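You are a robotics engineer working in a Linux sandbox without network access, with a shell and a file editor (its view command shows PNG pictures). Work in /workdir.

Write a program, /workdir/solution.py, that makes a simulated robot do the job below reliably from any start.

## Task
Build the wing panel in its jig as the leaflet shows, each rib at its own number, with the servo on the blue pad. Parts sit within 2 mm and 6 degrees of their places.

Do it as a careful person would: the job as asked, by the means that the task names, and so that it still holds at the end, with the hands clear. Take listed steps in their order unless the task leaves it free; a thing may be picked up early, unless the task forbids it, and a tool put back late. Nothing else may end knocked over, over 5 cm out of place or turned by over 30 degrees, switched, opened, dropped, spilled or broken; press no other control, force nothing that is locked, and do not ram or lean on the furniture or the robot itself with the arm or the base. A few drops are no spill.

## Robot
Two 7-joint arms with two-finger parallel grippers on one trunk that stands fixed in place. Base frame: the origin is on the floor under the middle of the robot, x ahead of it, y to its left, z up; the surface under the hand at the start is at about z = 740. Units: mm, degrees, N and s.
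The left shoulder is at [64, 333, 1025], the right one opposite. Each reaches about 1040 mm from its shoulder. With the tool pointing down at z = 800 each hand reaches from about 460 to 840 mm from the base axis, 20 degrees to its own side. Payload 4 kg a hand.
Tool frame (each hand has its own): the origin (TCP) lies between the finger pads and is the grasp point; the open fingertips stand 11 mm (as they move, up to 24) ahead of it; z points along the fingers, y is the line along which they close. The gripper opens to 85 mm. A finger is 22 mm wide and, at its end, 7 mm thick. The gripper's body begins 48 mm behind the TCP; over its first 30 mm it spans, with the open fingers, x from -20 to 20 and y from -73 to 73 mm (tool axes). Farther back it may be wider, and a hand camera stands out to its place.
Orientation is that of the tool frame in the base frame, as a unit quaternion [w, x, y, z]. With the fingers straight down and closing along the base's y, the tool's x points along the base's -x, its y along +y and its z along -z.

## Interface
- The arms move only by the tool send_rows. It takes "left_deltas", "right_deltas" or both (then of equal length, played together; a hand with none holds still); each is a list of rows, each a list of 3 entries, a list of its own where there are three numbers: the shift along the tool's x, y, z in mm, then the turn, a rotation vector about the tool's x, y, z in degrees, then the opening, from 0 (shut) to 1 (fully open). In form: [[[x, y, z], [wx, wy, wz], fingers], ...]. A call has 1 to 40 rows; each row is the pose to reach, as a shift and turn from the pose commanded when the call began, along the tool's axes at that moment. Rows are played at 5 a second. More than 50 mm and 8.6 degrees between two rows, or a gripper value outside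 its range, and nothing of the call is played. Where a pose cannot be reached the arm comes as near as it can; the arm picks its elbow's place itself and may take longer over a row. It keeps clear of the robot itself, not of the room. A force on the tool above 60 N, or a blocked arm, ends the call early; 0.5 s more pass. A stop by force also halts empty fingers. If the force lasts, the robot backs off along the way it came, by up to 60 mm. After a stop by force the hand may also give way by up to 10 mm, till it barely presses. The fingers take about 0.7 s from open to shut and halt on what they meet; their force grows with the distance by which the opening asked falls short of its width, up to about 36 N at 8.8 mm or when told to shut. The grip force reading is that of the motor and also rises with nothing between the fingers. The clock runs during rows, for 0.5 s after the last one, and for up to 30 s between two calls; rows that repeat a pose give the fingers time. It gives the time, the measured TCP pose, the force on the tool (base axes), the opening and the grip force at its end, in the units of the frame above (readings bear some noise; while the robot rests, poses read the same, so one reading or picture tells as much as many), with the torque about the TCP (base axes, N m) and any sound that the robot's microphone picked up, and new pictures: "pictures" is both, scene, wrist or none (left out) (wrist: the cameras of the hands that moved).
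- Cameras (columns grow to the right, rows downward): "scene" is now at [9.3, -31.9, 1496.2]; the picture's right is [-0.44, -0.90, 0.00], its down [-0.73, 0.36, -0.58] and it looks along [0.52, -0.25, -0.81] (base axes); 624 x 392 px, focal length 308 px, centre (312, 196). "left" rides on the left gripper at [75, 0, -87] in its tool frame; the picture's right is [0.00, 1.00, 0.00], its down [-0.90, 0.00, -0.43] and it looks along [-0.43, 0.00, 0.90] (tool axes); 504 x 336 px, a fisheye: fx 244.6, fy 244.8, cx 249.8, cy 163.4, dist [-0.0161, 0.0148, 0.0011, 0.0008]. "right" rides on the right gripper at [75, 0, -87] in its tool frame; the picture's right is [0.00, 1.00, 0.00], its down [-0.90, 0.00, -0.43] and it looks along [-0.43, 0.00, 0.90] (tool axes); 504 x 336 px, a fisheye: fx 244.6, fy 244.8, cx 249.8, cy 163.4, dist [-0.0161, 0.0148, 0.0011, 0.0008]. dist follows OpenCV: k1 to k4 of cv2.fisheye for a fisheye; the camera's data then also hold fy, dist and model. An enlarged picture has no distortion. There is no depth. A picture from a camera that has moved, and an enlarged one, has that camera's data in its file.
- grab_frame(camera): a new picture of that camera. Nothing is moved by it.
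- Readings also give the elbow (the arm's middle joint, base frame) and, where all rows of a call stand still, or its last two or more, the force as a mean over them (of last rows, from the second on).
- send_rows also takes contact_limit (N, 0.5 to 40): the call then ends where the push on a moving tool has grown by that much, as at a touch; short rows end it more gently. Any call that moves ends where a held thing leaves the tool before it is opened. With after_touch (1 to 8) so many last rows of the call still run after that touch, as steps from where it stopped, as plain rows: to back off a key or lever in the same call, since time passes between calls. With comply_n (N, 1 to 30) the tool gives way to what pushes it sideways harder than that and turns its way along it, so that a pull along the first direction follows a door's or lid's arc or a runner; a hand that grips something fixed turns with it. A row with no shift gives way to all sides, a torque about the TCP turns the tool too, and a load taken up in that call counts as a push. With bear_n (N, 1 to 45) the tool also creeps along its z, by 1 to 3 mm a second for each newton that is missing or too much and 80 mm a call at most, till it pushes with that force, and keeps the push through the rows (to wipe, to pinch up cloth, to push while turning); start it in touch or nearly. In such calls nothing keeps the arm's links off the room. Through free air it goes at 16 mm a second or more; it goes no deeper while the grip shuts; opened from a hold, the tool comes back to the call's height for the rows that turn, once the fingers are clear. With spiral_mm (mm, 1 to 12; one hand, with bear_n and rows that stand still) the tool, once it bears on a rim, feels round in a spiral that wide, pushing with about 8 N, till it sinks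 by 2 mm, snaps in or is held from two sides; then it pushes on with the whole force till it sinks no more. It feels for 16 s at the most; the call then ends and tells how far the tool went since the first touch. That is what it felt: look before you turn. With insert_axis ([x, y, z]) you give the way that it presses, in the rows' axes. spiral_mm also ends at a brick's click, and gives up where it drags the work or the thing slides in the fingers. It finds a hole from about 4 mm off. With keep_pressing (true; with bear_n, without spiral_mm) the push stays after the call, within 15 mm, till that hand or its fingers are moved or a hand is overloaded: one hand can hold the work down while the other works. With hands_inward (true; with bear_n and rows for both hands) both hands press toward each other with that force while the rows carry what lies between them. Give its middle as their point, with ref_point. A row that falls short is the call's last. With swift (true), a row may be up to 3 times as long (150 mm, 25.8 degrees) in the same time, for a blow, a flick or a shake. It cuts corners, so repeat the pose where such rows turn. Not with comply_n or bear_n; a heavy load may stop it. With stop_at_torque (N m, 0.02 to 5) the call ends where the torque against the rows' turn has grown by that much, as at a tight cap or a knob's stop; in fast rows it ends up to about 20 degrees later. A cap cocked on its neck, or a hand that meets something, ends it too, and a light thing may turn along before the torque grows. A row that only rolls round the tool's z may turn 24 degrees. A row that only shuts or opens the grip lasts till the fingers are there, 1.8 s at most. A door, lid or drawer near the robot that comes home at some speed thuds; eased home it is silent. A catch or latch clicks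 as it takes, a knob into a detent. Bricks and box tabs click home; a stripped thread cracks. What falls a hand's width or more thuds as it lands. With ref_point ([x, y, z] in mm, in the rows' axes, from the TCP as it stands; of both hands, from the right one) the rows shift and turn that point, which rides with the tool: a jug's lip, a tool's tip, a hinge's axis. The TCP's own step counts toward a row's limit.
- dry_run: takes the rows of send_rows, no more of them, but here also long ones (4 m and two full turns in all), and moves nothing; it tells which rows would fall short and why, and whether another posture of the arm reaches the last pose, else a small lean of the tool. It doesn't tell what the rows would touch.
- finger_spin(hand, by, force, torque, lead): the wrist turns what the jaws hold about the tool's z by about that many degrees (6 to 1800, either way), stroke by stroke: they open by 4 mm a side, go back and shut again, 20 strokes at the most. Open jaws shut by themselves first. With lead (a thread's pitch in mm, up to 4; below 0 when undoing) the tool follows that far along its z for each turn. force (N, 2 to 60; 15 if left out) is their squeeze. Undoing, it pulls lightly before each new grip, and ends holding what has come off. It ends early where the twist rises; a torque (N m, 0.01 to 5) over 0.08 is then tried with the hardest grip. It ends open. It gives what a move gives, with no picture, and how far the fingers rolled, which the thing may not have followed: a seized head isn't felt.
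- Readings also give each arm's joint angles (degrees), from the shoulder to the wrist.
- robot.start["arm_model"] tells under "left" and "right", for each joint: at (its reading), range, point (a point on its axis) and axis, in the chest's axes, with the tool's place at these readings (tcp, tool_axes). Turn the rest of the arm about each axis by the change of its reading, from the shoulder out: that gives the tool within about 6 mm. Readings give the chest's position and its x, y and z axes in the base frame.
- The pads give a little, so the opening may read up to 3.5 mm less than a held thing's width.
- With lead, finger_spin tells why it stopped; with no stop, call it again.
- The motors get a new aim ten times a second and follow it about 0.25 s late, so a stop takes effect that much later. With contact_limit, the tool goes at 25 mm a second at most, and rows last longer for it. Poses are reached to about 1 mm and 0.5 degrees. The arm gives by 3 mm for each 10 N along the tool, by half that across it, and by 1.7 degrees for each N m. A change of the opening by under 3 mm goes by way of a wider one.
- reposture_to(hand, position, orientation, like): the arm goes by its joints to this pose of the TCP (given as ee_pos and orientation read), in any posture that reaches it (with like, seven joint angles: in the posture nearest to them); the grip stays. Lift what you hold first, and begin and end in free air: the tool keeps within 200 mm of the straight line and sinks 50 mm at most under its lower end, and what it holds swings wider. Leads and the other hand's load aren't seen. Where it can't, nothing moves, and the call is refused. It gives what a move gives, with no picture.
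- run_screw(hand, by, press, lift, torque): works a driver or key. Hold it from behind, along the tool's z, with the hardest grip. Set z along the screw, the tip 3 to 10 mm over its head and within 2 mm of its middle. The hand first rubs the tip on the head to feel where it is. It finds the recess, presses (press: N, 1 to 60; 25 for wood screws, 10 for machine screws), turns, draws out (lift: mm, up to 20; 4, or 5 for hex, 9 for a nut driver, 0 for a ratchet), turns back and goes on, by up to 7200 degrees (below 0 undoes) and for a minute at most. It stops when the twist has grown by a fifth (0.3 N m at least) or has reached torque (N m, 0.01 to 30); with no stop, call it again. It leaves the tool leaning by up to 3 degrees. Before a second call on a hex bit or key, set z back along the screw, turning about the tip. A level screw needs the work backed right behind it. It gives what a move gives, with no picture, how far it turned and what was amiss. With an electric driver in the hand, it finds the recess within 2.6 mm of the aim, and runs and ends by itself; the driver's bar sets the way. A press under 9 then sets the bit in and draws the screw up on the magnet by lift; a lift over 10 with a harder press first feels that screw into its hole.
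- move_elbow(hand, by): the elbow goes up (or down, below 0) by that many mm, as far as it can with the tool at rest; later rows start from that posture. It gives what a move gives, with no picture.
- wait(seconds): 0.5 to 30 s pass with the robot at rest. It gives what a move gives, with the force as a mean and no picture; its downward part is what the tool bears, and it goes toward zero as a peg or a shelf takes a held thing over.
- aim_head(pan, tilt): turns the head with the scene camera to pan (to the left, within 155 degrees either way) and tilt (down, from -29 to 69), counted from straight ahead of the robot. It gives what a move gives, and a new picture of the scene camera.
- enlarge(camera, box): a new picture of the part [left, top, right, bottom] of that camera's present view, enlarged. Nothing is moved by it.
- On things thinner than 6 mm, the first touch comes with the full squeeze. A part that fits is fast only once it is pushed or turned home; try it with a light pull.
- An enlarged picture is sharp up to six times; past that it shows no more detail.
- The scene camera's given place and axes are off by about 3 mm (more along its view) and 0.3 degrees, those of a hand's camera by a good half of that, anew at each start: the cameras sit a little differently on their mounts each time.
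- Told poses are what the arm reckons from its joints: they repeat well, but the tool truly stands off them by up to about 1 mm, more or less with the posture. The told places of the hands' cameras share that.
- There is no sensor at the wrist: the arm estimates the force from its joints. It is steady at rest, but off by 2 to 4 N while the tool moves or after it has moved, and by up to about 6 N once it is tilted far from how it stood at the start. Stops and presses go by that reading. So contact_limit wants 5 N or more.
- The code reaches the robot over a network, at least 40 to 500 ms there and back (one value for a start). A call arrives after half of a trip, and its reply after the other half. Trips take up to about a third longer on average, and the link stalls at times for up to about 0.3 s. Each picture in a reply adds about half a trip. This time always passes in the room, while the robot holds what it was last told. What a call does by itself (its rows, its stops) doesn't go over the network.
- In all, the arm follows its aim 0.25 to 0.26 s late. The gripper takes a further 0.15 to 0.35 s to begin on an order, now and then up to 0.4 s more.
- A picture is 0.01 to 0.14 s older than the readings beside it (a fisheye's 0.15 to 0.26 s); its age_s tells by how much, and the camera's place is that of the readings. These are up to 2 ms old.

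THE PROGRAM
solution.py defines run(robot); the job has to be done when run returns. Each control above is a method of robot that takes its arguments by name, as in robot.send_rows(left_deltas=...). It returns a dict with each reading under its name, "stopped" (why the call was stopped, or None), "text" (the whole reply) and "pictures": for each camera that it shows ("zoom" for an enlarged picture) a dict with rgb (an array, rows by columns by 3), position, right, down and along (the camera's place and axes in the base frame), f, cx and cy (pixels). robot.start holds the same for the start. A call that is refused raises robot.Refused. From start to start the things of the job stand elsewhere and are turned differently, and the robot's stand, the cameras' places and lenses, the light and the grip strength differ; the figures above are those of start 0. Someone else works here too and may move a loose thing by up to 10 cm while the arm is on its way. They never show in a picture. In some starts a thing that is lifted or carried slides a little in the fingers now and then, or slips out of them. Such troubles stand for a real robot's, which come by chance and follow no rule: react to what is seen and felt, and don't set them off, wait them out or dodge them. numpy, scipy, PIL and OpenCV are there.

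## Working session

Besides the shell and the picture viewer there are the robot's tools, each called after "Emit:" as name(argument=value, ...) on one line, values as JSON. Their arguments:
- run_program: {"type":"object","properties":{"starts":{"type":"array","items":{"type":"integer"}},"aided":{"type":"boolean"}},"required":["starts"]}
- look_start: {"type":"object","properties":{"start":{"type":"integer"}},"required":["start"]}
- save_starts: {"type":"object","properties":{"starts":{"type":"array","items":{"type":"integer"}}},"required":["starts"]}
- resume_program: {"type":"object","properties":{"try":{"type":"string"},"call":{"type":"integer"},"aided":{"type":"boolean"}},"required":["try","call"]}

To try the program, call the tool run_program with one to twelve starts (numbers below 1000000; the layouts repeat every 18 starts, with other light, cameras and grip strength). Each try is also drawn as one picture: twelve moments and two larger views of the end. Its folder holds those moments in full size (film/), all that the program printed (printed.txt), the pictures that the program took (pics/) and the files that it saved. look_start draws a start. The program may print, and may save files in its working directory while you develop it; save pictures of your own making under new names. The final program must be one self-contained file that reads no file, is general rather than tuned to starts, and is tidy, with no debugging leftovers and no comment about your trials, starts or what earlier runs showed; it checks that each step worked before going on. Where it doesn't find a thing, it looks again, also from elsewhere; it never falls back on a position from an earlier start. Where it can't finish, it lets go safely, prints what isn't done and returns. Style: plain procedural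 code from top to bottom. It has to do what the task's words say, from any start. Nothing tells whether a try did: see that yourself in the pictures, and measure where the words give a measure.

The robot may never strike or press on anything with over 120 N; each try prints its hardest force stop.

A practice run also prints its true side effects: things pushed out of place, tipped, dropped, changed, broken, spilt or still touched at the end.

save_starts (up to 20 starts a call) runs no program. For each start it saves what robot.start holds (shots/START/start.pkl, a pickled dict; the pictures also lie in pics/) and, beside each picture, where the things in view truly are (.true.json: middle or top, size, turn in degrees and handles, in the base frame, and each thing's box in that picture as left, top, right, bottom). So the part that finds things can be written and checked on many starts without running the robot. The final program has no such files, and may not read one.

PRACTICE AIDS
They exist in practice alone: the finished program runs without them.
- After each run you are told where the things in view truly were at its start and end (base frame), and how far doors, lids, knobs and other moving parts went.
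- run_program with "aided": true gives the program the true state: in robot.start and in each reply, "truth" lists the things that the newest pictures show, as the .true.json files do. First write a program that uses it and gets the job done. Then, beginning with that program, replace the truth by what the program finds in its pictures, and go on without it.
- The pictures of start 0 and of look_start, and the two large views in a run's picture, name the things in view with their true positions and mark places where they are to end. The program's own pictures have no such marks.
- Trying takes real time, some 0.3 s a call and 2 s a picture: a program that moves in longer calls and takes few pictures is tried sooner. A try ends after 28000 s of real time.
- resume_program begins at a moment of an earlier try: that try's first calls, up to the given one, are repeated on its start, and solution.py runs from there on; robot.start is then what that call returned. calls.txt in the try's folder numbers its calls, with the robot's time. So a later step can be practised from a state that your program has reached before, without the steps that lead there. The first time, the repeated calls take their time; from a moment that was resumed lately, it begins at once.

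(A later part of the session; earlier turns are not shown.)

```bash
cd /workdir; cp -r src src_030; cat dev/sub.py; cat src/a_head.py src/b_shapes.py
```

```text
def sub(f,a,b):
    f='/workdir/src/'+f; s=open(f).read(); assert s.count(a)==1,(f,s.count(a),a); open(f,'w').write(s.replace(a,b))
"""Builds the wing panel in its jig.

The right hand fetches and sets the parts; the left hand's camera watches from the side.
Every pose is measured by fitting the edges of a model of the thing to the pictures.
Poses are 4 x 4 matrices in the base frame; lengths are in mm and angles in degrees.
"""
from collections import Counter
from functools import partial
from itertools import product

import cv2
import numpy as np
from scipy.ndimage import gaussian_filter1d
from scipy.optimize import least_squares
from scipy.spatial import cKDTree
from scipy.spatial.transform import Rotation

RANDOM = np.random.default_rng(0)
UP = np.array([0.0, 0.0, 1.0])
CORNERS = np.indices((2, 2, 2)).reshape(3, -1).T


# ---------------------------------------------------------------- poses

def shift(x, y=None, z=None):
    pose = np.eye(4)
    pose[:3, 3] = x if y is None else (x, y, z)
    return pose


def spin(vector):
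    pose = np.eye(4)
    pose[:3, :3] = Rotation.from_rotvec(np.array(vector, float), degrees=True).as_matrix()
    return pose


def roll(angle):
    return spin([angle, 0, 0])


def pitch(angle):
    return spin([0, angle, 0])


def yaw(angle):
    return spin([0, 0, angle])


def inverse(pose):
    return np.linalg.inv(pose)


def apply(pose, points):
    return np.asarray(points, float) @ pose[:3, :3].T + pose[:3, 3]


def turn_of(pose):
    return Rotation.from_matrix(pose[:3, :3]).as_rotvec(degrees=True)


def nudge(step, pivot):
    """The motion that turns about pivot by step[3:] and then shifts by step[:3]."""
    return shift(pivot + step[:3]) @ spin(step[3:]) @ shift(-pivot)


def length(vectors):
    return np.linalg.norm(vectors, axis=-1)


def unit(vectors):
    return vectors / (length(vectors)[..., None] + 1e-12)


def wrap(angle):
    return (angle + 180) % 360 - 180


def bearing(vector):
    return np.degrees(np.arctan2(vector[..., 1], vector[..., 0]))


def raised(pose, height):
    return shift(0, 0, height) @ pose


def line_pose(middle, way):
    """The pose at middle with its x axis along way and its y axis level."""
    return shift(middle) @ yaw(bearing(way)) @ pitch(-np.degrees(np.arcsin(unit(way)[2])))


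def level_line(pose):
    return line_pose(pose[:3, 3], pose[:3, 0])


def roll_of(pose):
    return np.degrees(np.arctan2(pose[2, 1], pose[2, 2]))


def spread(shifts, turns, pose=np.eye(4)):
    """Covariance of a pose that is unsure by so much along and about the axes of pose."""
    axes = np.kron(np.eye(2), pose[:3, :3])
    return axes @ np.diag(np.r_[np.ones(3) * shifts, np.ones(3) * turns] ** 2) @ axes.T


# ---------------------------------------------------------------- shapes

def prism(outline, axis, low, high, pose=np.eye(4)):
    """A solid: an outline in two of the axes, drawn out from low to high along the third."""
    outline = np.array(outline, np.float32)
    if cv2.contourArea(outline, True) < 0:
        outline = outline[::-1]
    corner = outline.min(0)
    size = np.ceil(np.ptp(outline, axis=0) * 4).astype(int) + 1
    filled = np.zeros(size[::-1], np.uint8)
    cv2.fillPoly(filled, [np.round((outline - corner) * 4).astype(np.int32)], 1)
    return dict(outline=outline.astype(float), axis=axis, pose=pose, filled=filled,
                low=np.insert(corner, axis, low), high=np.insert(outline.max(0), axis, high))


def block(x, y, z, pose=np.eye(4)):
    """A solid box between the pairs of limits x, y and z."""
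    low, high = np.sort([x, y, z], axis=1).T.astype(float)
    outline = np.array([[low[0], low[1]], [high[0], low[1]], [high[0], high[1]], [low[0], high[1]]])
    return dict(outline=outline, axis=2, pose=pose, filled=None, low=low, high=high)


def edge_points(solid, spacing):
    """Rows of point, way along the edge and the normals of the two faces that meet there."""
    axis, outline = solid['axis'], solid['outline']
    ends = solid['low'][axis], solid['high'][axis]
    sides = np.roll(outline, -1, 0) - outline
    normals = np.insert(unit(sides[:, ::-1] * [1, -1]), axis, 0, 1)
    edges = []
    for i, (corner, side) in enumerate(zip(outline, sides)):
        for end, sign in zip(ends, (-1, 1)):
            edges.append((np.insert(corner, axis, end), np.insert(side, axis, 0),
                          normals[i], sign * np.eye(3)[axis]))
        if normals[i - 1] @ np.insert(side, axis, 0) < 0:
            edges.append((np.insert(corner, axis, ends[0]), (ends[1] - ends[0]) * np.eye(3)[axis],
                          normals[i - 1], normals[i]))
    rows = []
    for start, way, first, second in edges:
        count = max(2, round(length(way) / spacing)) if length(way) > 2.4 else 0
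        rows += [[start + way * (i + 1) / (count + 1), way / (count + 1), first, second] for i in range(count)]
    rows = np.array(rows) @ solid['pose'][:3, :3].T
    rows[:, 0] += solid['pose'][:3, 3]
    return rows


def within(solid, points):
    """Whether points, given in the solid's own axes, lie inside its outline."""
    if solid['filled'] is None:
        return np.ones(points.shape[:-1], bool)
    cells = np.round(np.delete(points - solid['low'], solid['axis'], -1) * 4).astype(int)
    cells = np.clip(cells, 0, np.array(solid['filled'].shape[::-1]) - 1)
    return solid['filled'][cells[..., 1], cells[..., 0]] > 0


def core_points(solid):
    """Points along the middle of a solid."""
    size = solid['high'] - solid['low']
    counts = np.maximum(1, np.round(size / 5)).astype(int)
    steps = [low + (np.arange(n) + 0.5) * extent / n for low, extent, n in zip(solid['low'], size, counts)]
    points = np.stack(np.meshgrid(*steps), -1).reshape(-1, 3)
    inner = [within(solid, points + offset) for offset in np.r_[np.eye(3), -np.eye(3)]]
    return apply(solid['pose'], points[np.all(inner, 0)])


def body(name, solids, spacing=4.0, **more):
    edges = np.concatenate([edge_points(solid, spacing) for solid in solids])
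    size = np.ptp(edges[:, 0], axis=0)
    return dict(name=name, solids=solids, edges=edges, size=size, pose=None, **more)


def notch(middle, width, rim, floor, chamfer=0.8):
    """The outline of a notch with a lead-in, from left to right."""
    lead = rim + np.sign(floor - rim) * min(2.0, abs(floor - rim) / 2)
    half = [(-width / 2 - chamfer, rim), (-width / 2, lead), (-width / 2, floor)]
    return [(middle + x, z) for x, z in half + [(-x, z) for x, z in half[::-1]]]


# ---------------------------------------------------------------- the kit, as drawn
# Jig axes: the origin is on the board where station 5 crosses the dark comb; x runs along
# the ribs towards their tails and y towards station 1. A part's origin is the middle of
# its bounding box, with x along it and z up as it sits in the jig.

SPAN = 344.0
STATIONS = 152.0 - 38.0 * np.arange(9)
SEAT, MAT, TABLE = 10.0, -18.0, -27.0
NOSE = -42.0
RED_LINE, LEADING_LINE, TRAILING_LINE = 52.0, -46.45, 113.85
SWEEP = np.degrees(np.arctan2(6, 38))
PAD = shift(26.5, 19, 13)
STAND = shift(-130, 100, MAT)
RIB_RACK = {3: (102, 265), 1: (102, 305), 4: (102, 345), 2: (102, 385),
            8: (-82, 245), 6: (-82, 285), 9: (-82, 325), 5: (-82, 365), 7: (-82, 405)}
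BOARD = block((-74.6, 174.6), (-194.5, 194.5), (MAT, 0))
GROUND = [BOARD, block((-160, 200), (-440, 440), (TABLE, MAT)), block((-200, 500), (-1000, 450), (-100, TABLE))]
KEEP_OUT = np.array([[(232, -300, TABLE), (-45, 478, TABLE)], [(600, 370, 260), (600, 900, 110)]])
END_FOR_END = [np.eye(4), yaw(180)]
ANY_SIDE_UP = [turn @ roll(angle) for turn in END_FOR_END for angle in (0, 90, 180, 270)]


def make_part(name, kind, colour, solids, place, rack, alike=(np.eye(4),)):
    """place and rack are the poses of the middle of the part's underside, in jig axes."""
    part = body(name, solids, kind=kind, colour=colour, alike=alike)
    half = shift(0, 0, part['size'][2] / 2)
    part.update(place=place @ half, rack=rack @ half, core=core_points(solids[0]),
                handle=edge_points(solids[0], 2)[:, 0], faces=[{}], bite=11.0,
                grip=None, strayed=False, tried=[], sought=[])
    return part


def make_strip(name, kind, colour, section, line, floor, rack_y, alike=(np.eye(4),), sweep=0.0):
    section = np.array(section, float)
    solid = prism(section - (section.min(0) + section.max(0)) / 2, 0, -SPAN / 2, SPAN / 2)
    return make_part(name, kind, colour, [solid], shift(line, 0, floor) @ yaw(90 - sweep),
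                     shift(20, rack_y, -6), alike)


def make_square(name, colour, side, line, floor, rack_y):
    section = [(0, 0), (side, 0), (side, side), (0, side)]
    return make_strip(name, 'top', colour, section, line, floor, rack_y, ANY_SIDE_UP)


def make_comb(name, colour, width, height, depth, line, rack_y):
    top = [point for y in STATIONS[::-1] for point in notch(y, 3.6, height, height - depth)]
    outline = [(-SPAN / 2, 0), (-SPAN / 2, height)] + top + [(SPAN / 2, height), (SPAN / 2, 0)]
    solid = prism(np.array(outline) - [0, height / 2], 1, -width / 2, width / 2)
    return make_part(name, 'comb', colour, [solid], shift(line, 0, SEAT) @ yaw(90),
                     shift(20, rack_y, -6), END_FOR_END)


def make_rib(number):
    chord = 176.0 - 6 * number
    top = [(0, 9), (3, 11.6), (7, 14.2), (11.5, 16.2), (16.2, 17.8), (17, 14), (21.4, 14), (22.2, 19.1), (30, 20.5)]
    top += notch(42, 5.5, 21, 16) + [(55, 20.8)] + notch(66, 4.5, 20.2, 16)
    tail = [(62 + t * (chord - 62), 20.4 - 15.4 * t ** 1.47) for t in (0.3, 0.5, 0.75, 1)] + [(chord, 0)]
    bottom = [(0, 0)] + notch(42, 5.5, 0, 6) + notch(94, 3.5, 0, 4.5)
    solid = prism(np.array(top + tail + bottom[::-1]) - [chord / 2, 10.5], 1, -1.5, 1.5)
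    return make_part(f'rib {number}', 'rib', 'ply', [solid], shift(NOSE + chord / 2, STATIONS[number - 1], SEAT),
                     shift(*RIB_RACK[number], -10))


def make_servo():
    """A tray with the servo's body on it. What shows, and what the fingers take, is the body,
    or else the tray if the servo lies on its back."""
    tray, case = block((-16.7, 16.7), (-23.1, 23.1), (-6, -3)), block((-10.7, 10.7), (-8.1, 8.1), (-3, 6))
    servo = make_part('servo', 'servo', 'teal', [tray, case], PAD @ yaw(90), STAND @ shift(0, 0, 8), END_FOR_END)
    faces = [dict(colour=colour, side=roll(angle), core=core_points(solid), handle=edge_points(solid, 2)[:, 0])
             for solid, colour, angle in ((case, 'teal', 0), (tray, 'balsa', 180))]
    return dict(servo, faces=faces, bite=6.0, **faces[0])


def make_parts():
    """The parts in the order of the leaflet."""
    leading = [(-4, 0), (2.5, 0), (4, 3.5), (2, 7), (-4, 9)]
    trailing = [(-9, 0), (9, 0), (9, 5), (-9, 2)]
    return [make_comb('dark comb', 'walnut', 5, 13, 7, 0, -263),
            make_comb('red comb', 'red', 3, 9, 4.5, RED_LINE, -292),
            make_strip('leading edge', 'edge', 'balsa', leading, LEADING_LINE, SEAT, -232),
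            make_strip('trailing edge', 'edge', 'balsa', trailing, TRAILING_LINE, SEAT, -328, sweep=SWEEP),
            *[make_rib(number) for number in range(1, 10)],
            make_servo(),
            make_square('carbon spar', 'carbon', 5, 0, SEAT + 16, -364),
            make_square('front stringer', 'spruce', 4, NOSE + 19.2, SEAT + 14, -393),
            make_square('rear stringer', 'spruce', 4, NOSE + 66, SEAT + 16, -422)]


def make_holders():
    """The orange holders as blocks, their outer edges and their middles."""
    blocks, corners, middles = [], [], []
    for line, width, top, sweep in ((LEADING_LINE, 8, 15, 0), (0, 5, 17, 0), (RED_LINE, 3, 16, 0),
                                    (TRAILING_LINE, 18, 15, SWEEP)):
        for end in (0, 180):
            pose = shift(line, 0, 0) @ yaw(end - sweep)
            outer, inner = width / 2 + 3.7, width / 2 + 1.2
            blocks += [block((-outer, outer), (160, 175.7), (0, SEAT), pose),
                       block((-outer, outer), (173.2, 175.7), (SEAT, top), pose),
                       block((inner, outer), (160, 173.2), (SEAT, top), pose),
                       block((-inner, -outer), (160, 173.2), (SEAT, top), pose)]
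            edges = edge_points(block((-outer, outer), (160, 175.7), (0, top), pose), 4)
            x, y, z = apply(inverse(pose), edges[:, 0]).T
            corners.append(edges[(z > 0.1) & ((y > 160.1) | (np.abs(x) > outer - 0.1))])
            middles.append(apply(pose, [0, 168, top]))
    return blocks, corners, middles


def make_rests(parts):
    """The little blocks on the mat on which the parts are laid out, with and without their lips."""
    rests, floors = [], []
    for part in parts:
        span, width, height = part['size']
        x, y, floor = part['rack'][:3, 3] - (0, 0, height / 2)
        spots, half, lip = {'servo': ([0], (10, 12), 0),
                            'rib': ([30 - span / 2, 108 - span / 2], (5.5, 6.2), 5)
                            }.get(part['kind'], ([-135, 135], (5.5, width / 2 + 4.7), 3))
        for spot in spots:
            sides = (x + spot - half[0], x + spot + half[0]), (y - half[1], y + half[1])
            rests.append(block(*sides, (MAT, floor + lip)))
            floors.append(block(*sides, (MAT, floor)))
    return rests, floors


def make_jig(parts):
    """The board with its printed station lines, the holders, the pad and the rests."""
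    rim = edge_points(BOARD, 8)
    lines = [[(x, y, 0), (3, 0, 0), UP, UP] for y in STATIONS for x in np.arange(-38, 101 + y * 6 / 38, 8)]
    holders, corners, middles = make_holders()
    pad = block((-18, 18), (-12, 12), (-PAD[2, 3], 0), PAD)
    rests, floors = make_rests(parts)
    jig = body('jig', [BOARD, pad] + holders + rests, holders=middles, floors=floors + GROUND,
               core=core_points(pad))
    mat = edge_points(GROUND[1], 4)[:, 0]
    sides = [block((x, x), (-194.5, 194.5), (MAT, 0)) for x in (-74.6, 174.6)]
    sides += [block((-74.6, 174.6), (y, y), (MAT, 0)) for y in (-194.5, 194.5)]
    jig.update(posts=np.concatenate([jig['edges'][:, 0], mat[mat[:, 2] > MAT - 0.1] - 2 * UP]),
               masks=sides + jig['solids'][1:],
               edges=np.concatenate([rim[rim[:, 0, 2] > -0.1], np.array(lines, float)] + corners))
    return jig
```

```bash
cd /workdir; cat src/c_fit.py src/d_hand.py src/e_motion.py
```

```text
# ---------------------------------------------------------------- pictures and edge fitting

def project(view, points):
    local = (points - view['pose'][:3, 3]) @ view['pose'][:3, :3]
    radius = length(local[..., :2]) + 1e-9
    if view['dist'] is None:
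        scale = 1 / np.maximum(local[..., 2], 1e-3)
    else:
        angle = np.arctan2(radius, local[..., 2])
        scale = angle * np.polyval(np.r_[view['dist'][::-1], 1], angle ** 2) / radius
    return view['centre'] + view['focal'] * local[..., :2] * scale[..., None]


def in_picture(view, pixels, border=3):
    size = np.array(view['image'].shape[1::-1])
    inside = np.all((pixels > border) & (pixels < size - border), -1)
    return inside if view['dist'] is None else inside & (length(pixels - view['centre']) < 245)


def sample(image, pixels):
    count = pixels.size // 2
    grid = np.resize(np.r_[pixels.ravel() - 0.5, 0, 0].astype(np.float32), (count // 512 + 1, 512, 2))
    values = cv2.remap(image, grid, None, cv2.INTER_LINEAR, borderMode=cv2.BORDER_REPLICATE)
    return values.reshape(-1, *image.shape[2:])[:count].reshape(pixels.shape[:-1] + image.shape[2:])


def hidden(eye, points, things, margin=0.0):
    """Whether a solid of the things, grown by margin, stands between the eye and each point."""
    covered = np.zeros(len(points), bool)
    for thing in things:
        for solid in thing['solids']:
            back = inverse(thing['pose'] @ solid['pose'])
            start = apply(back, eye)
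            ways = apply(back, points) - start + 1e-9
            cuts = (np.array([solid['low'] - margin, solid['high'] + margin])[:, None] - start) / ways
            enter = cuts.min(0).max(1)
            leave = np.minimum(cuts.max(0).min(1), 1 - (0.3 + margin) / length(ways))
            hit = np.nonzero((enter > 0) & (leave > enter) & ~covered)[0]
            depths = enter[hit, None] + (leave - enter)[hit, None] * np.linspace(0, 1, 6)
            covered[hit] = within(solid, start + depths[..., None] * ways[hit, None]).any(1)
    return covered


def visible_edges(view, thing, pose, others):
    """The edge points of the thing that show in the view."""
    edges = thing['edges'] @ pose[:3, :3].T
    edges[:, 0] += pose[:3, 3]
    eye = view['pose'][:3, 3]
    sight = unit(eye - edges[:, 0])
    facing = np.einsum('nij,nj->ni', edges[:, 2:], sight)
    bend = np.sum(edges[:, 2] * edges[:, 3], 1)
    outline = (facing.max(1) > 0) & (facing.min(1) <= 0)
    crease = (facing.min(1) > 0.1) & (bend < 0.5)
    end_on = np.abs(np.sum(unit(edges[:, 1]) * sight, 1)) > 0.97
    keep = (outline | crease | (bend > 0.99999)) & ~end_on & in_picture(view, project(view, edges[:, 0]))
    keep &= sight @ view['pose'][:3, 2] < -0.2
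    edges, outline = edges[keep], outline[keep]
    lifted = edges[:, 0] + 0.4 * unit(edges[:, 2] + edges[:, 3])
    keep = ~hidden(eye, lifted, [dict(thing, pose=pose)]) & ~hidden(eye, lifted, view['hands'], 1.5)
    keep &= ~hidden(eye, lifted, others)
    return edges[keep], outline[keep]


def edge_evidence(view, thing, pose, others, pivot, doubt):
    """For each visible edge point: how a pose step moves it across its edge in the picture,
    and the offsets and strengths of the picture's edges near it."""
    edges, outline = visible_edges(view, thing, pose, others)
    if len(edges) == 0:
        return np.zeros((0, 6)), np.zeros((0, 5)), np.zeros((0, 5)), np.zeros(0, bool)
    points = edges[:, 0]
    pixels = project(view, points)
    slopes = np.stack([project(view, points + 0.1 * axis) - pixels for axis in np.eye(3)], -1) * 10
    along = np.einsum('nij,nj->ni', slopes, edges[:, 1])
    across = unit(along[:, ::-1] * [1, -1])
    gain = np.einsum('ni,nij->nj', across, slopes)
    outward = np.where(np.sum(gain * (edges[:, 2] + edges[:, 3]), 1) < 0, -1, 1)[:, None]
    across, gain = across * outward, gain * outward
    rates = np.c_[gain, np.radians(np.cross(points - pivot, gain))]
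    reach = np.clip(2.5 * np.sqrt(np.sum(rates @ doubt * rates, 1)) + 2, 4, 30)
    offsets = np.arange(-reach.max() - 2, reach.max() + 2, 0.5)
    taps = unit(along) * np.minimum(0.6 * length(along), 1.5)[:, None]
    line = pixels[:, None] + offsets[:, None] * across[:, None]
    colours = sum(sample(view['image'], line + tap * taps[:, None]) for tap in (-1, 0, 1)) / 3
    level = gaussian_filter1d(colours.mean(2), 4, 1) + 25
    strength = length(gaussian_filter1d(colours, 1.3, 1, order=1)) / level
    printed = np.sum(edges[:, 2] * edges[:, 3], 1) > 0.99999
    strength[printed] = 12 * gaussian_filter1d(colours[printed].mean(2), 2.2, 1, order=2) / level[printed]
    before, at, after = strength[:, :-2], strength[:, 1:-1], strength[:, 2:]
    peaks = (at > before) & (at >= after) & (at > 0) & (np.abs(offsets[1:-1]) < reach[:, None])
    peaks &= in_picture(view, line[:, 1:-1], 2)
    weights = np.where(peaks, at ** 2 / (at ** 2 + 0.035 ** 2), 0)
    places = offsets[1:-1] + 0.25 * (before - after) / np.minimum(before - 2 * at + after, -1e-9)
    best = np.argsort(-weights, 1)[:, :5]
    weights = np.take_along_axis(weights, best, 1) * np.where(outline | printed, 1, 0.5)[:, None]
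    return rates, np.take_along_axis(np.clip(places, -99, 99), best, 1), weights, outline | printed


def best_step(rates, places, weights, doubt, centre, search, tries):
    """The pose step that lays the most edge points on edges, from many trial steps at once."""
    stiffness = np.linalg.inv(doubt)
    steps = RANDOM.multivariate_normal(np.zeros(6), search, tries)
    steps[0] = 0
    products = (rates[:, :, None] * rates[:, None, :]).reshape(-1, 36)
    for blur in (3.0, 2.4, 1.9, 1.5, 1.2, 1.0, 0.8, 0.7, 0.6, 0.6)[(0 if tries > 1 else 4):]:
        closeness = weights * np.exp(-0.5 * ((places - (steps @ rates.T)[..., None]) / blur) ** 2)
        total = closeness.sum(2)
        trust = total / (total + 0.25) / (blur ** 2 + 1)
        aims = (closeness * places).sum(2) / (total + 1e-9)
        normal = (trust @ products).reshape(-1, 6, 6) + stiffness
        steps = np.linalg.solve(normal, ((trust * aims) @ rates + stiffness @ centre)[..., None])[..., 0]
    matches = (weights * np.exp(-0.5 * ((places - (steps @ rates.T)[..., None]) / 0.9) ** 2)).max(2)
    best = np.argmax(matches.sum(1) - np.sum((steps - centre) @ stiffness * (steps - centre), 1))
    return steps[best], matches[best], np.linalg.inv(normal[best])


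def reduced(view, pose, doubt):
    """The view at a scale that suits how unsure the pose is."""
    sharpness = view['focal'][0] / length(pose[:3, 3] - view['pose'][:3, 3])
    factor = 2 ** int(np.log2(max(1, sharpness * max(0.45, np.sqrt(np.trace(doubt[:3, :3]) / 3) / 4))))
    if factor > 1 and factor not in view:
        image = cv2.resize(view['image'], None, fx=1 / factor, fy=1 / factor, interpolation=cv2.INTER_AREA)
        view[factor] = dict(image=image, focal=view['focal'] / factor, centre=view['centre'] / factor)
    return {**view, **view.get(factor, {})}


def fit(thing, guess, doubt, views, others, pivot=None, tries=60):
    """Fit the thing's edges to the views. Gives the pose, the share of its outline that was
    found and the covariance that is left."""
    pivot = guess[:3, 3] if pivot is None else pivot
    total, result = np.zeros(6), dict(pose=guess, share=0.0, count=0, doubt=doubt)
    wide = np.trace(doubt[:3, :3]) > 20
    for narrowing, count in ((1, tries), (12, 12), (100, 1)) if wide else ((1, tries), (25, 1)):
        search = doubt / narrowing
        found = [edge_evidence(reduced(view, guess, search), thing, result['pose'], others, pivot + total[:3], search)
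                 for view in views]
        rates, places, weights, outline = (np.concatenate(column) for column in zip(*found))
        if outline.sum() < 8:
            return dict(result, share=0.0, count=0)
        step, matches, left = best_step(rates, places, weights, doubt, -total, search, count)
        result = dict(pose=nudge(step, pivot + total[:3]) @ result['pose'], share=matches[outline].mean(),
                      count=outline.sum(), doubt=left)
        total += step
    return result

# ---------------------------------------------------------------- the hands

BENCH = 740.0
UPPER_ARM, FOREARM, WRIST = 420.0, 314.0, 309.5
CAMERA = np.array([75.0, 0.0, -87.0])


def fingertip(gap):
    """How far the fingertips stand ahead of the TCP at this opening."""
    return np.interp(gap, [0, 10, 34, 60, 85], [24, 23.8, 22.5, 18.5, 11])


def gripper_boxes(gap):
    """Low and high corners of the pads, their backs, knuckles, links, the body and the camera."""
    tip, half = fingertip(gap), gap / 2
    boxes = [((-20, 20), (-73, 73), (-80, -48)), ((-57, 45), (-45, 45), (-300, -80)),
             ((62, 100), (-45, 45), (-120, -90))]
    for side in (-1, 1):
        boxes += [((-11, 11), (side * half, side * (half + 6.5)), (tip - 38, tip)),
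                  ((-7, 7), (side * half, side * (half + 13.5)), (tip - 38, tip - 5)),
                  ((-14, 14), (side * half, side * (half + 22)), (tip - 50, tip - 36)),
                  ((-18, 18), (side * half * 0.6, side * min(73, half + 46)), (-60, tip - 52))]
    return np.min(boxes, 2), np.max(boxes, 2)


def gripper(pose, gap):
    return dict(pose=pose, solids=[block(*zip(low, high)) for low, high in zip(*gripper_boxes(gap))])


def told_pose(reply, hand):
    pose = shift(reply[hand + '_ee_pos'])
    pose[:3, :3] = Rotation.from_quat(np.roll(reply[hand + '_orientation'], -1)).as_matrix()
    return pose


def make_view(picture, reply):
    pose = shift(picture['position'])
    pose[:3, :3] = Rotation.from_matrix(np.c_[picture['right'], picture['down'], picture['along']]).as_matrix()
    fisheye = picture.get('model') == 'fisheye'
    return dict(image=picture['rgb'].astype(np.float32), pose=pose,
                dist=np.array(picture['dist']) if fisheye else None,
                focal=np.array([picture['f'], picture['fy'] if fisheye else picture['f']]),
                centre=np.array([picture['cx'], picture['cy']]),
                hands=[gripper(told_pose(reply, hand), reply[hand + '_finger_gap']) for hand in ('left', 'right')])


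# ---------------------------------------------------------------- moving
# The cell is a dict with the robot, its last reply, the jig, the parts and each hand's state.

class Setback(Exception):
    """A step went wrong, and the part has to be looked for again."""


def pointing(heading, tilt=0.0):
    """The tool with its camera towards heading, tilted that way from straight down."""
    return yaw(heading) @ pitch(-tilt) @ roll(180)


def swing_and_heading(pose):
    swing = unit(np.cross(-UP, pose[:3, 2])) * np.degrees(np.arccos(np.clip(-pose[2, 2], -1, 1)))
    return swing, bearing((spin(-swing) @ pose)[:3, 0])


def wrist(cell, hand, pose):
    """Where the wrist is for a pose of the tool, seen from the shoulder."""
    return pose[:3, 3] - WRIST * pose[:3, 2] - cell[hand]['shoulder']


def twist(cell, hand, pose):
    """About how far the last joint is turned at a pose of the tool."""
    return wrap(swing_and_heading(pose)[1] - bearing(wrist(cell, hand, pose)))


def reachable(cell, hand, pose):
    offset = wrist(cell, hand, pose)
    span = length(offset)
    if not 255 < span < 716 or offset[0] < 110 or abs(twist(cell, hand, pose)) > 150:
        return False
    droop = np.arccos((span ** 2 + FOREARM ** 2 - UPPER_ARM ** 2) / (2 * span * FOREARM))
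    forearm = np.cos(droop) * offset / span - np.sin(droop) * unit(UP - offset * offset[2] / span ** 2)
    elbow_ahead = (offset - FOREARM * forearm)[:2] @ unit(offset[:2])
    return forearm @ pose[:3, 2] > -0.33 and elbow_ahead > 0.2 * UPPER_ARM


def tool_pose(cell, hand):
    return told_pose(cell['reply'], hand)


def finger_gap(cell, hand):
    return cell['reply'][hand + '_finger_gap']


def waypoints(cell, hand, target, step, load=None):
    """Poses that go straight to the target, turning the way that the last joint allows.
    With a load (its middle, in tool axes) it is the load that goes straight and stays level."""
    start, pivot = cell[hand]['aim'], np.zeros(3) if load is None else load
    (swing, heading), (last_swing, last_heading) = swing_and_heading(start), swing_and_heading(target)
    joint = cell['reply'][hand + '_joint angles'][6] * (1 if hand == 'right' else -1)
    turn = wrap(last_heading - heading)
    if abs(turn) > 20:
        wanted = twist(cell, hand, target) - joint + wrap(bearing(wrist(cell, hand, target))
                                                          - bearing(wrist(cell, hand, start)))
        turn = wanted + wrap(turn - wanted)
    carried = 0 if load is None else turn
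    last_swing = apply(yaw(-carried), last_swing)
    first, last = apply(start, pivot), apply(target, pivot)
    angle = abs(turn) + length(last_swing - swing)
    count = int(max((length(last - first) + np.radians(angle) * length(pivot)) / step, angle / 8)) + 1
    return [shift(first + t * (last - first)) @ yaw(t * carried) @ spin(swing + t * (last_swing - swing))
            @ pointing(heading + t * (turn - carried)) @ shift(-pivot) for t in np.arange(1, count + 1) / count]


def play(cell, hand, path, **options):
    """Play a path; gives the reason if it was cut short. The aim is the pose that the arm was
    last told, drawn towards its readings."""
    arm = cell[hand]
    steps = [inverse(arm['aim']) @ pose for pose in path]
    rows = [[step[:3, 3].tolist(), turn_of(step).tolist(), arm['opening'] / 85] for step in steps]
    cell['reply'] = cell['robot'].send_rows(**{hand + '_deltas': rows}, **options)
    error = inverse(path[-1]) @ tool_pose(cell, hand)
    off = max(length(error[:3, 3]), 2.2 * length(turn_of(error)))
    share = 1.0 if cell['reply']['stopped'] or off > 1.8 else 0.3
    arm['aim'] = path[-1] @ shift(share * error[:3, 3]) @ spin(share * turn_of(error))
    return cell['reply']['stopped'] or ('out of reach' if off > 8 else None)


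def follow(cell, hand, path, **options):
    """Play a path of any length; gives the reason if it was stopped."""
    for first in range(0, len(path), 22):
        stopped = play(cell, hand, path[max(0, first - 1):first + 22], **options)
        if stopped:
            return stopped
    return None


def move(cell, hand, target, opening=None, step=40.0, load=None):
    if opening is not None:
        cell[hand]['opening'] = float(np.clip(opening, 0, 85))
    return follow(cell, hand, waypoints(cell, hand, target, step, load) + [target] * 2)


def roll_hand(cell, hand, angle):
    """Turn the hand about the line of its fingers."""
    start, count = cell[hand]['aim'], int(abs(angle) / 8) + 1
    return follow(cell, hand, [start @ yaw(angle * min(1, (i + 1) / count)) for i in range(count + 2)])


def creep(cell, hand, target, limit=8.0):
    """Go slowly to the target. Gives the reason if a touch or a slip has ended the move."""
    return follow(cell, hand, waypoints(cell, hand, target, 2.0), contact_limit=limit)


def set_fingers(cell, hand, opening):
    cell[hand]['opening'] = float(np.clip(opening, 0, 85))
    play(cell, hand, [cell[hand]['aim']] * 4)


def contorted(cell):
    """Whether the right elbow has swung round behind the shoulder."""
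    joints = cell['reply']['right_joint angles']
    return joints[1] < -5 or max(abs(joints[0]), abs(joints[2])) > 110


def unwind(cell):
    """Bring the right arm back into its ordinary posture, high above the bench."""
    now = cell['right']['aim']
    move(cell, 'right', raised(now, max(0, BENCH + 240 - now[2, 3])))
    cell['reply'] = cell['robot'].reposture_to(hand='right', position=[450, -330, BENCH + 290],
                                               orientation=[0, 1, 0, 0], like=[0, 20, 0, 95, 0, 65, 0])
    cell['right']['aim'] = tool_pose(cell, 'right')


def travel(cell, target, opening):
    """Take the empty right hand to the target, above all that stands on the bench; whether it got there."""
    level = cell['jig']['pose'][2, 3] + 95
    for _ in range(2):
        if contorted(cell):
            unwind(cell)
        now = cell['right']['aim']
        if length(now[:2, 3] - target[:2, 3]) > 5 or length(turn_of(inverse(now) @ target)) > 5:
            if now[2, 3] < level - 10:
                move(cell, 'right', raised(now, level - now[2, 3]))
            if target[2, 3] < level - 10:
                move(cell, 'right', raised(target, level - target[2, 3]), opening)
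        if not contorted(cell):
            stopped = move(cell, 'right', target, opening)
            if not contorted(cell):
                return not stopped
    return False


def park_left(cell):
    park = shift(420, 480, 1080) @ pointing(-90, 50)
    now = cell['left']['aim']
    if length(now[:3, 3] - park[:3, 3]) > 20 and length(turn_of(inverse(now) @ park)) > 60:
        move(cell, 'left', shift(park[:3, 3] - now[:3, 3]) @ now)
    if length(turn_of(inverse(now) @ park)) + length(now[:3, 3] - park[:3, 3]) > 20:
        move(cell, 'left', park, opening=85)


# ---------------------------------------------------------------- keeping clear

def placed(cell, but=()):
    """The jig and the parts whose pose is known."""
    return [cell['jig']] + [part for part in cell['parts'] if part['pose'] is not None
                            and not any(part is other for other in but)]


def core_of(part, pose=None):
    return apply(part['pose'] if pose is None else pose, part['core'])


def apart(part, pose, other):
    """The largest distance between the part's points in two poses."""
    return length(apply(pose, part['edges'][:, 0]) - apply(other, part['edges'][:, 0])).max()


def gap_between(part, pose, other):
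    """The distance, seen from above, between the middles of the part at a pose and of another one."""
    return cKDTree(core_of(other)[:, :2]).query(core_of(part, pose)[:, :2])[0].min()


def obstacle_points(things):
    return np.concatenate([apply(thing['pose'], thing.get('posts', thing['edges'][:, 0])) for thing in things])


def ground_height(points, floors=GROUND):
    """The height of the board, mat or bench under points in jig axes."""
    height = np.full(points.shape[:-1], -1000.0)
    for solid in floors[::-1]:
        over = np.all((points[..., :2] > solid['low'][:2]) & (points[..., :2] < solid['high'][:2]), -1)
        height[over] = solid['high'][2]
    return height


def box_distances(lows, highs, points):
    """Distances from points to boxes, below zero inside."""
    beyond = np.maximum(lows[:, None] - points, points - highs[:, None])
    return length(np.maximum(beyond, 0)) + np.minimum(beyond.max(-1), 0)


def clearance(cell, pose, gap, points):
    """The room between the gripper and the points or the zones to keep out of, and its
    height above the ground."""
    lows, highs = gripper_boxes(gap)
    local = apply(inverse(pose), points)
    local = local[np.all(np.abs(local - (10, 0, -60)) < (120, 100, 115), 1)]
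    corners = (lows[:, None] + CORNERS * (highs - lows)[:, None] + (CORNERS - 0.5) * (2, 2, 0)).reshape(-1, 3)
    corners = apply(inverse(cell['jig']['pose']) @ pose, corners)
    room = min(box_distances(lows, highs, local).min(initial=99), box_distances(*KEEP_OUT, corners).min())
    return room, np.min(corners[:, 2] - ground_height(corners))
```

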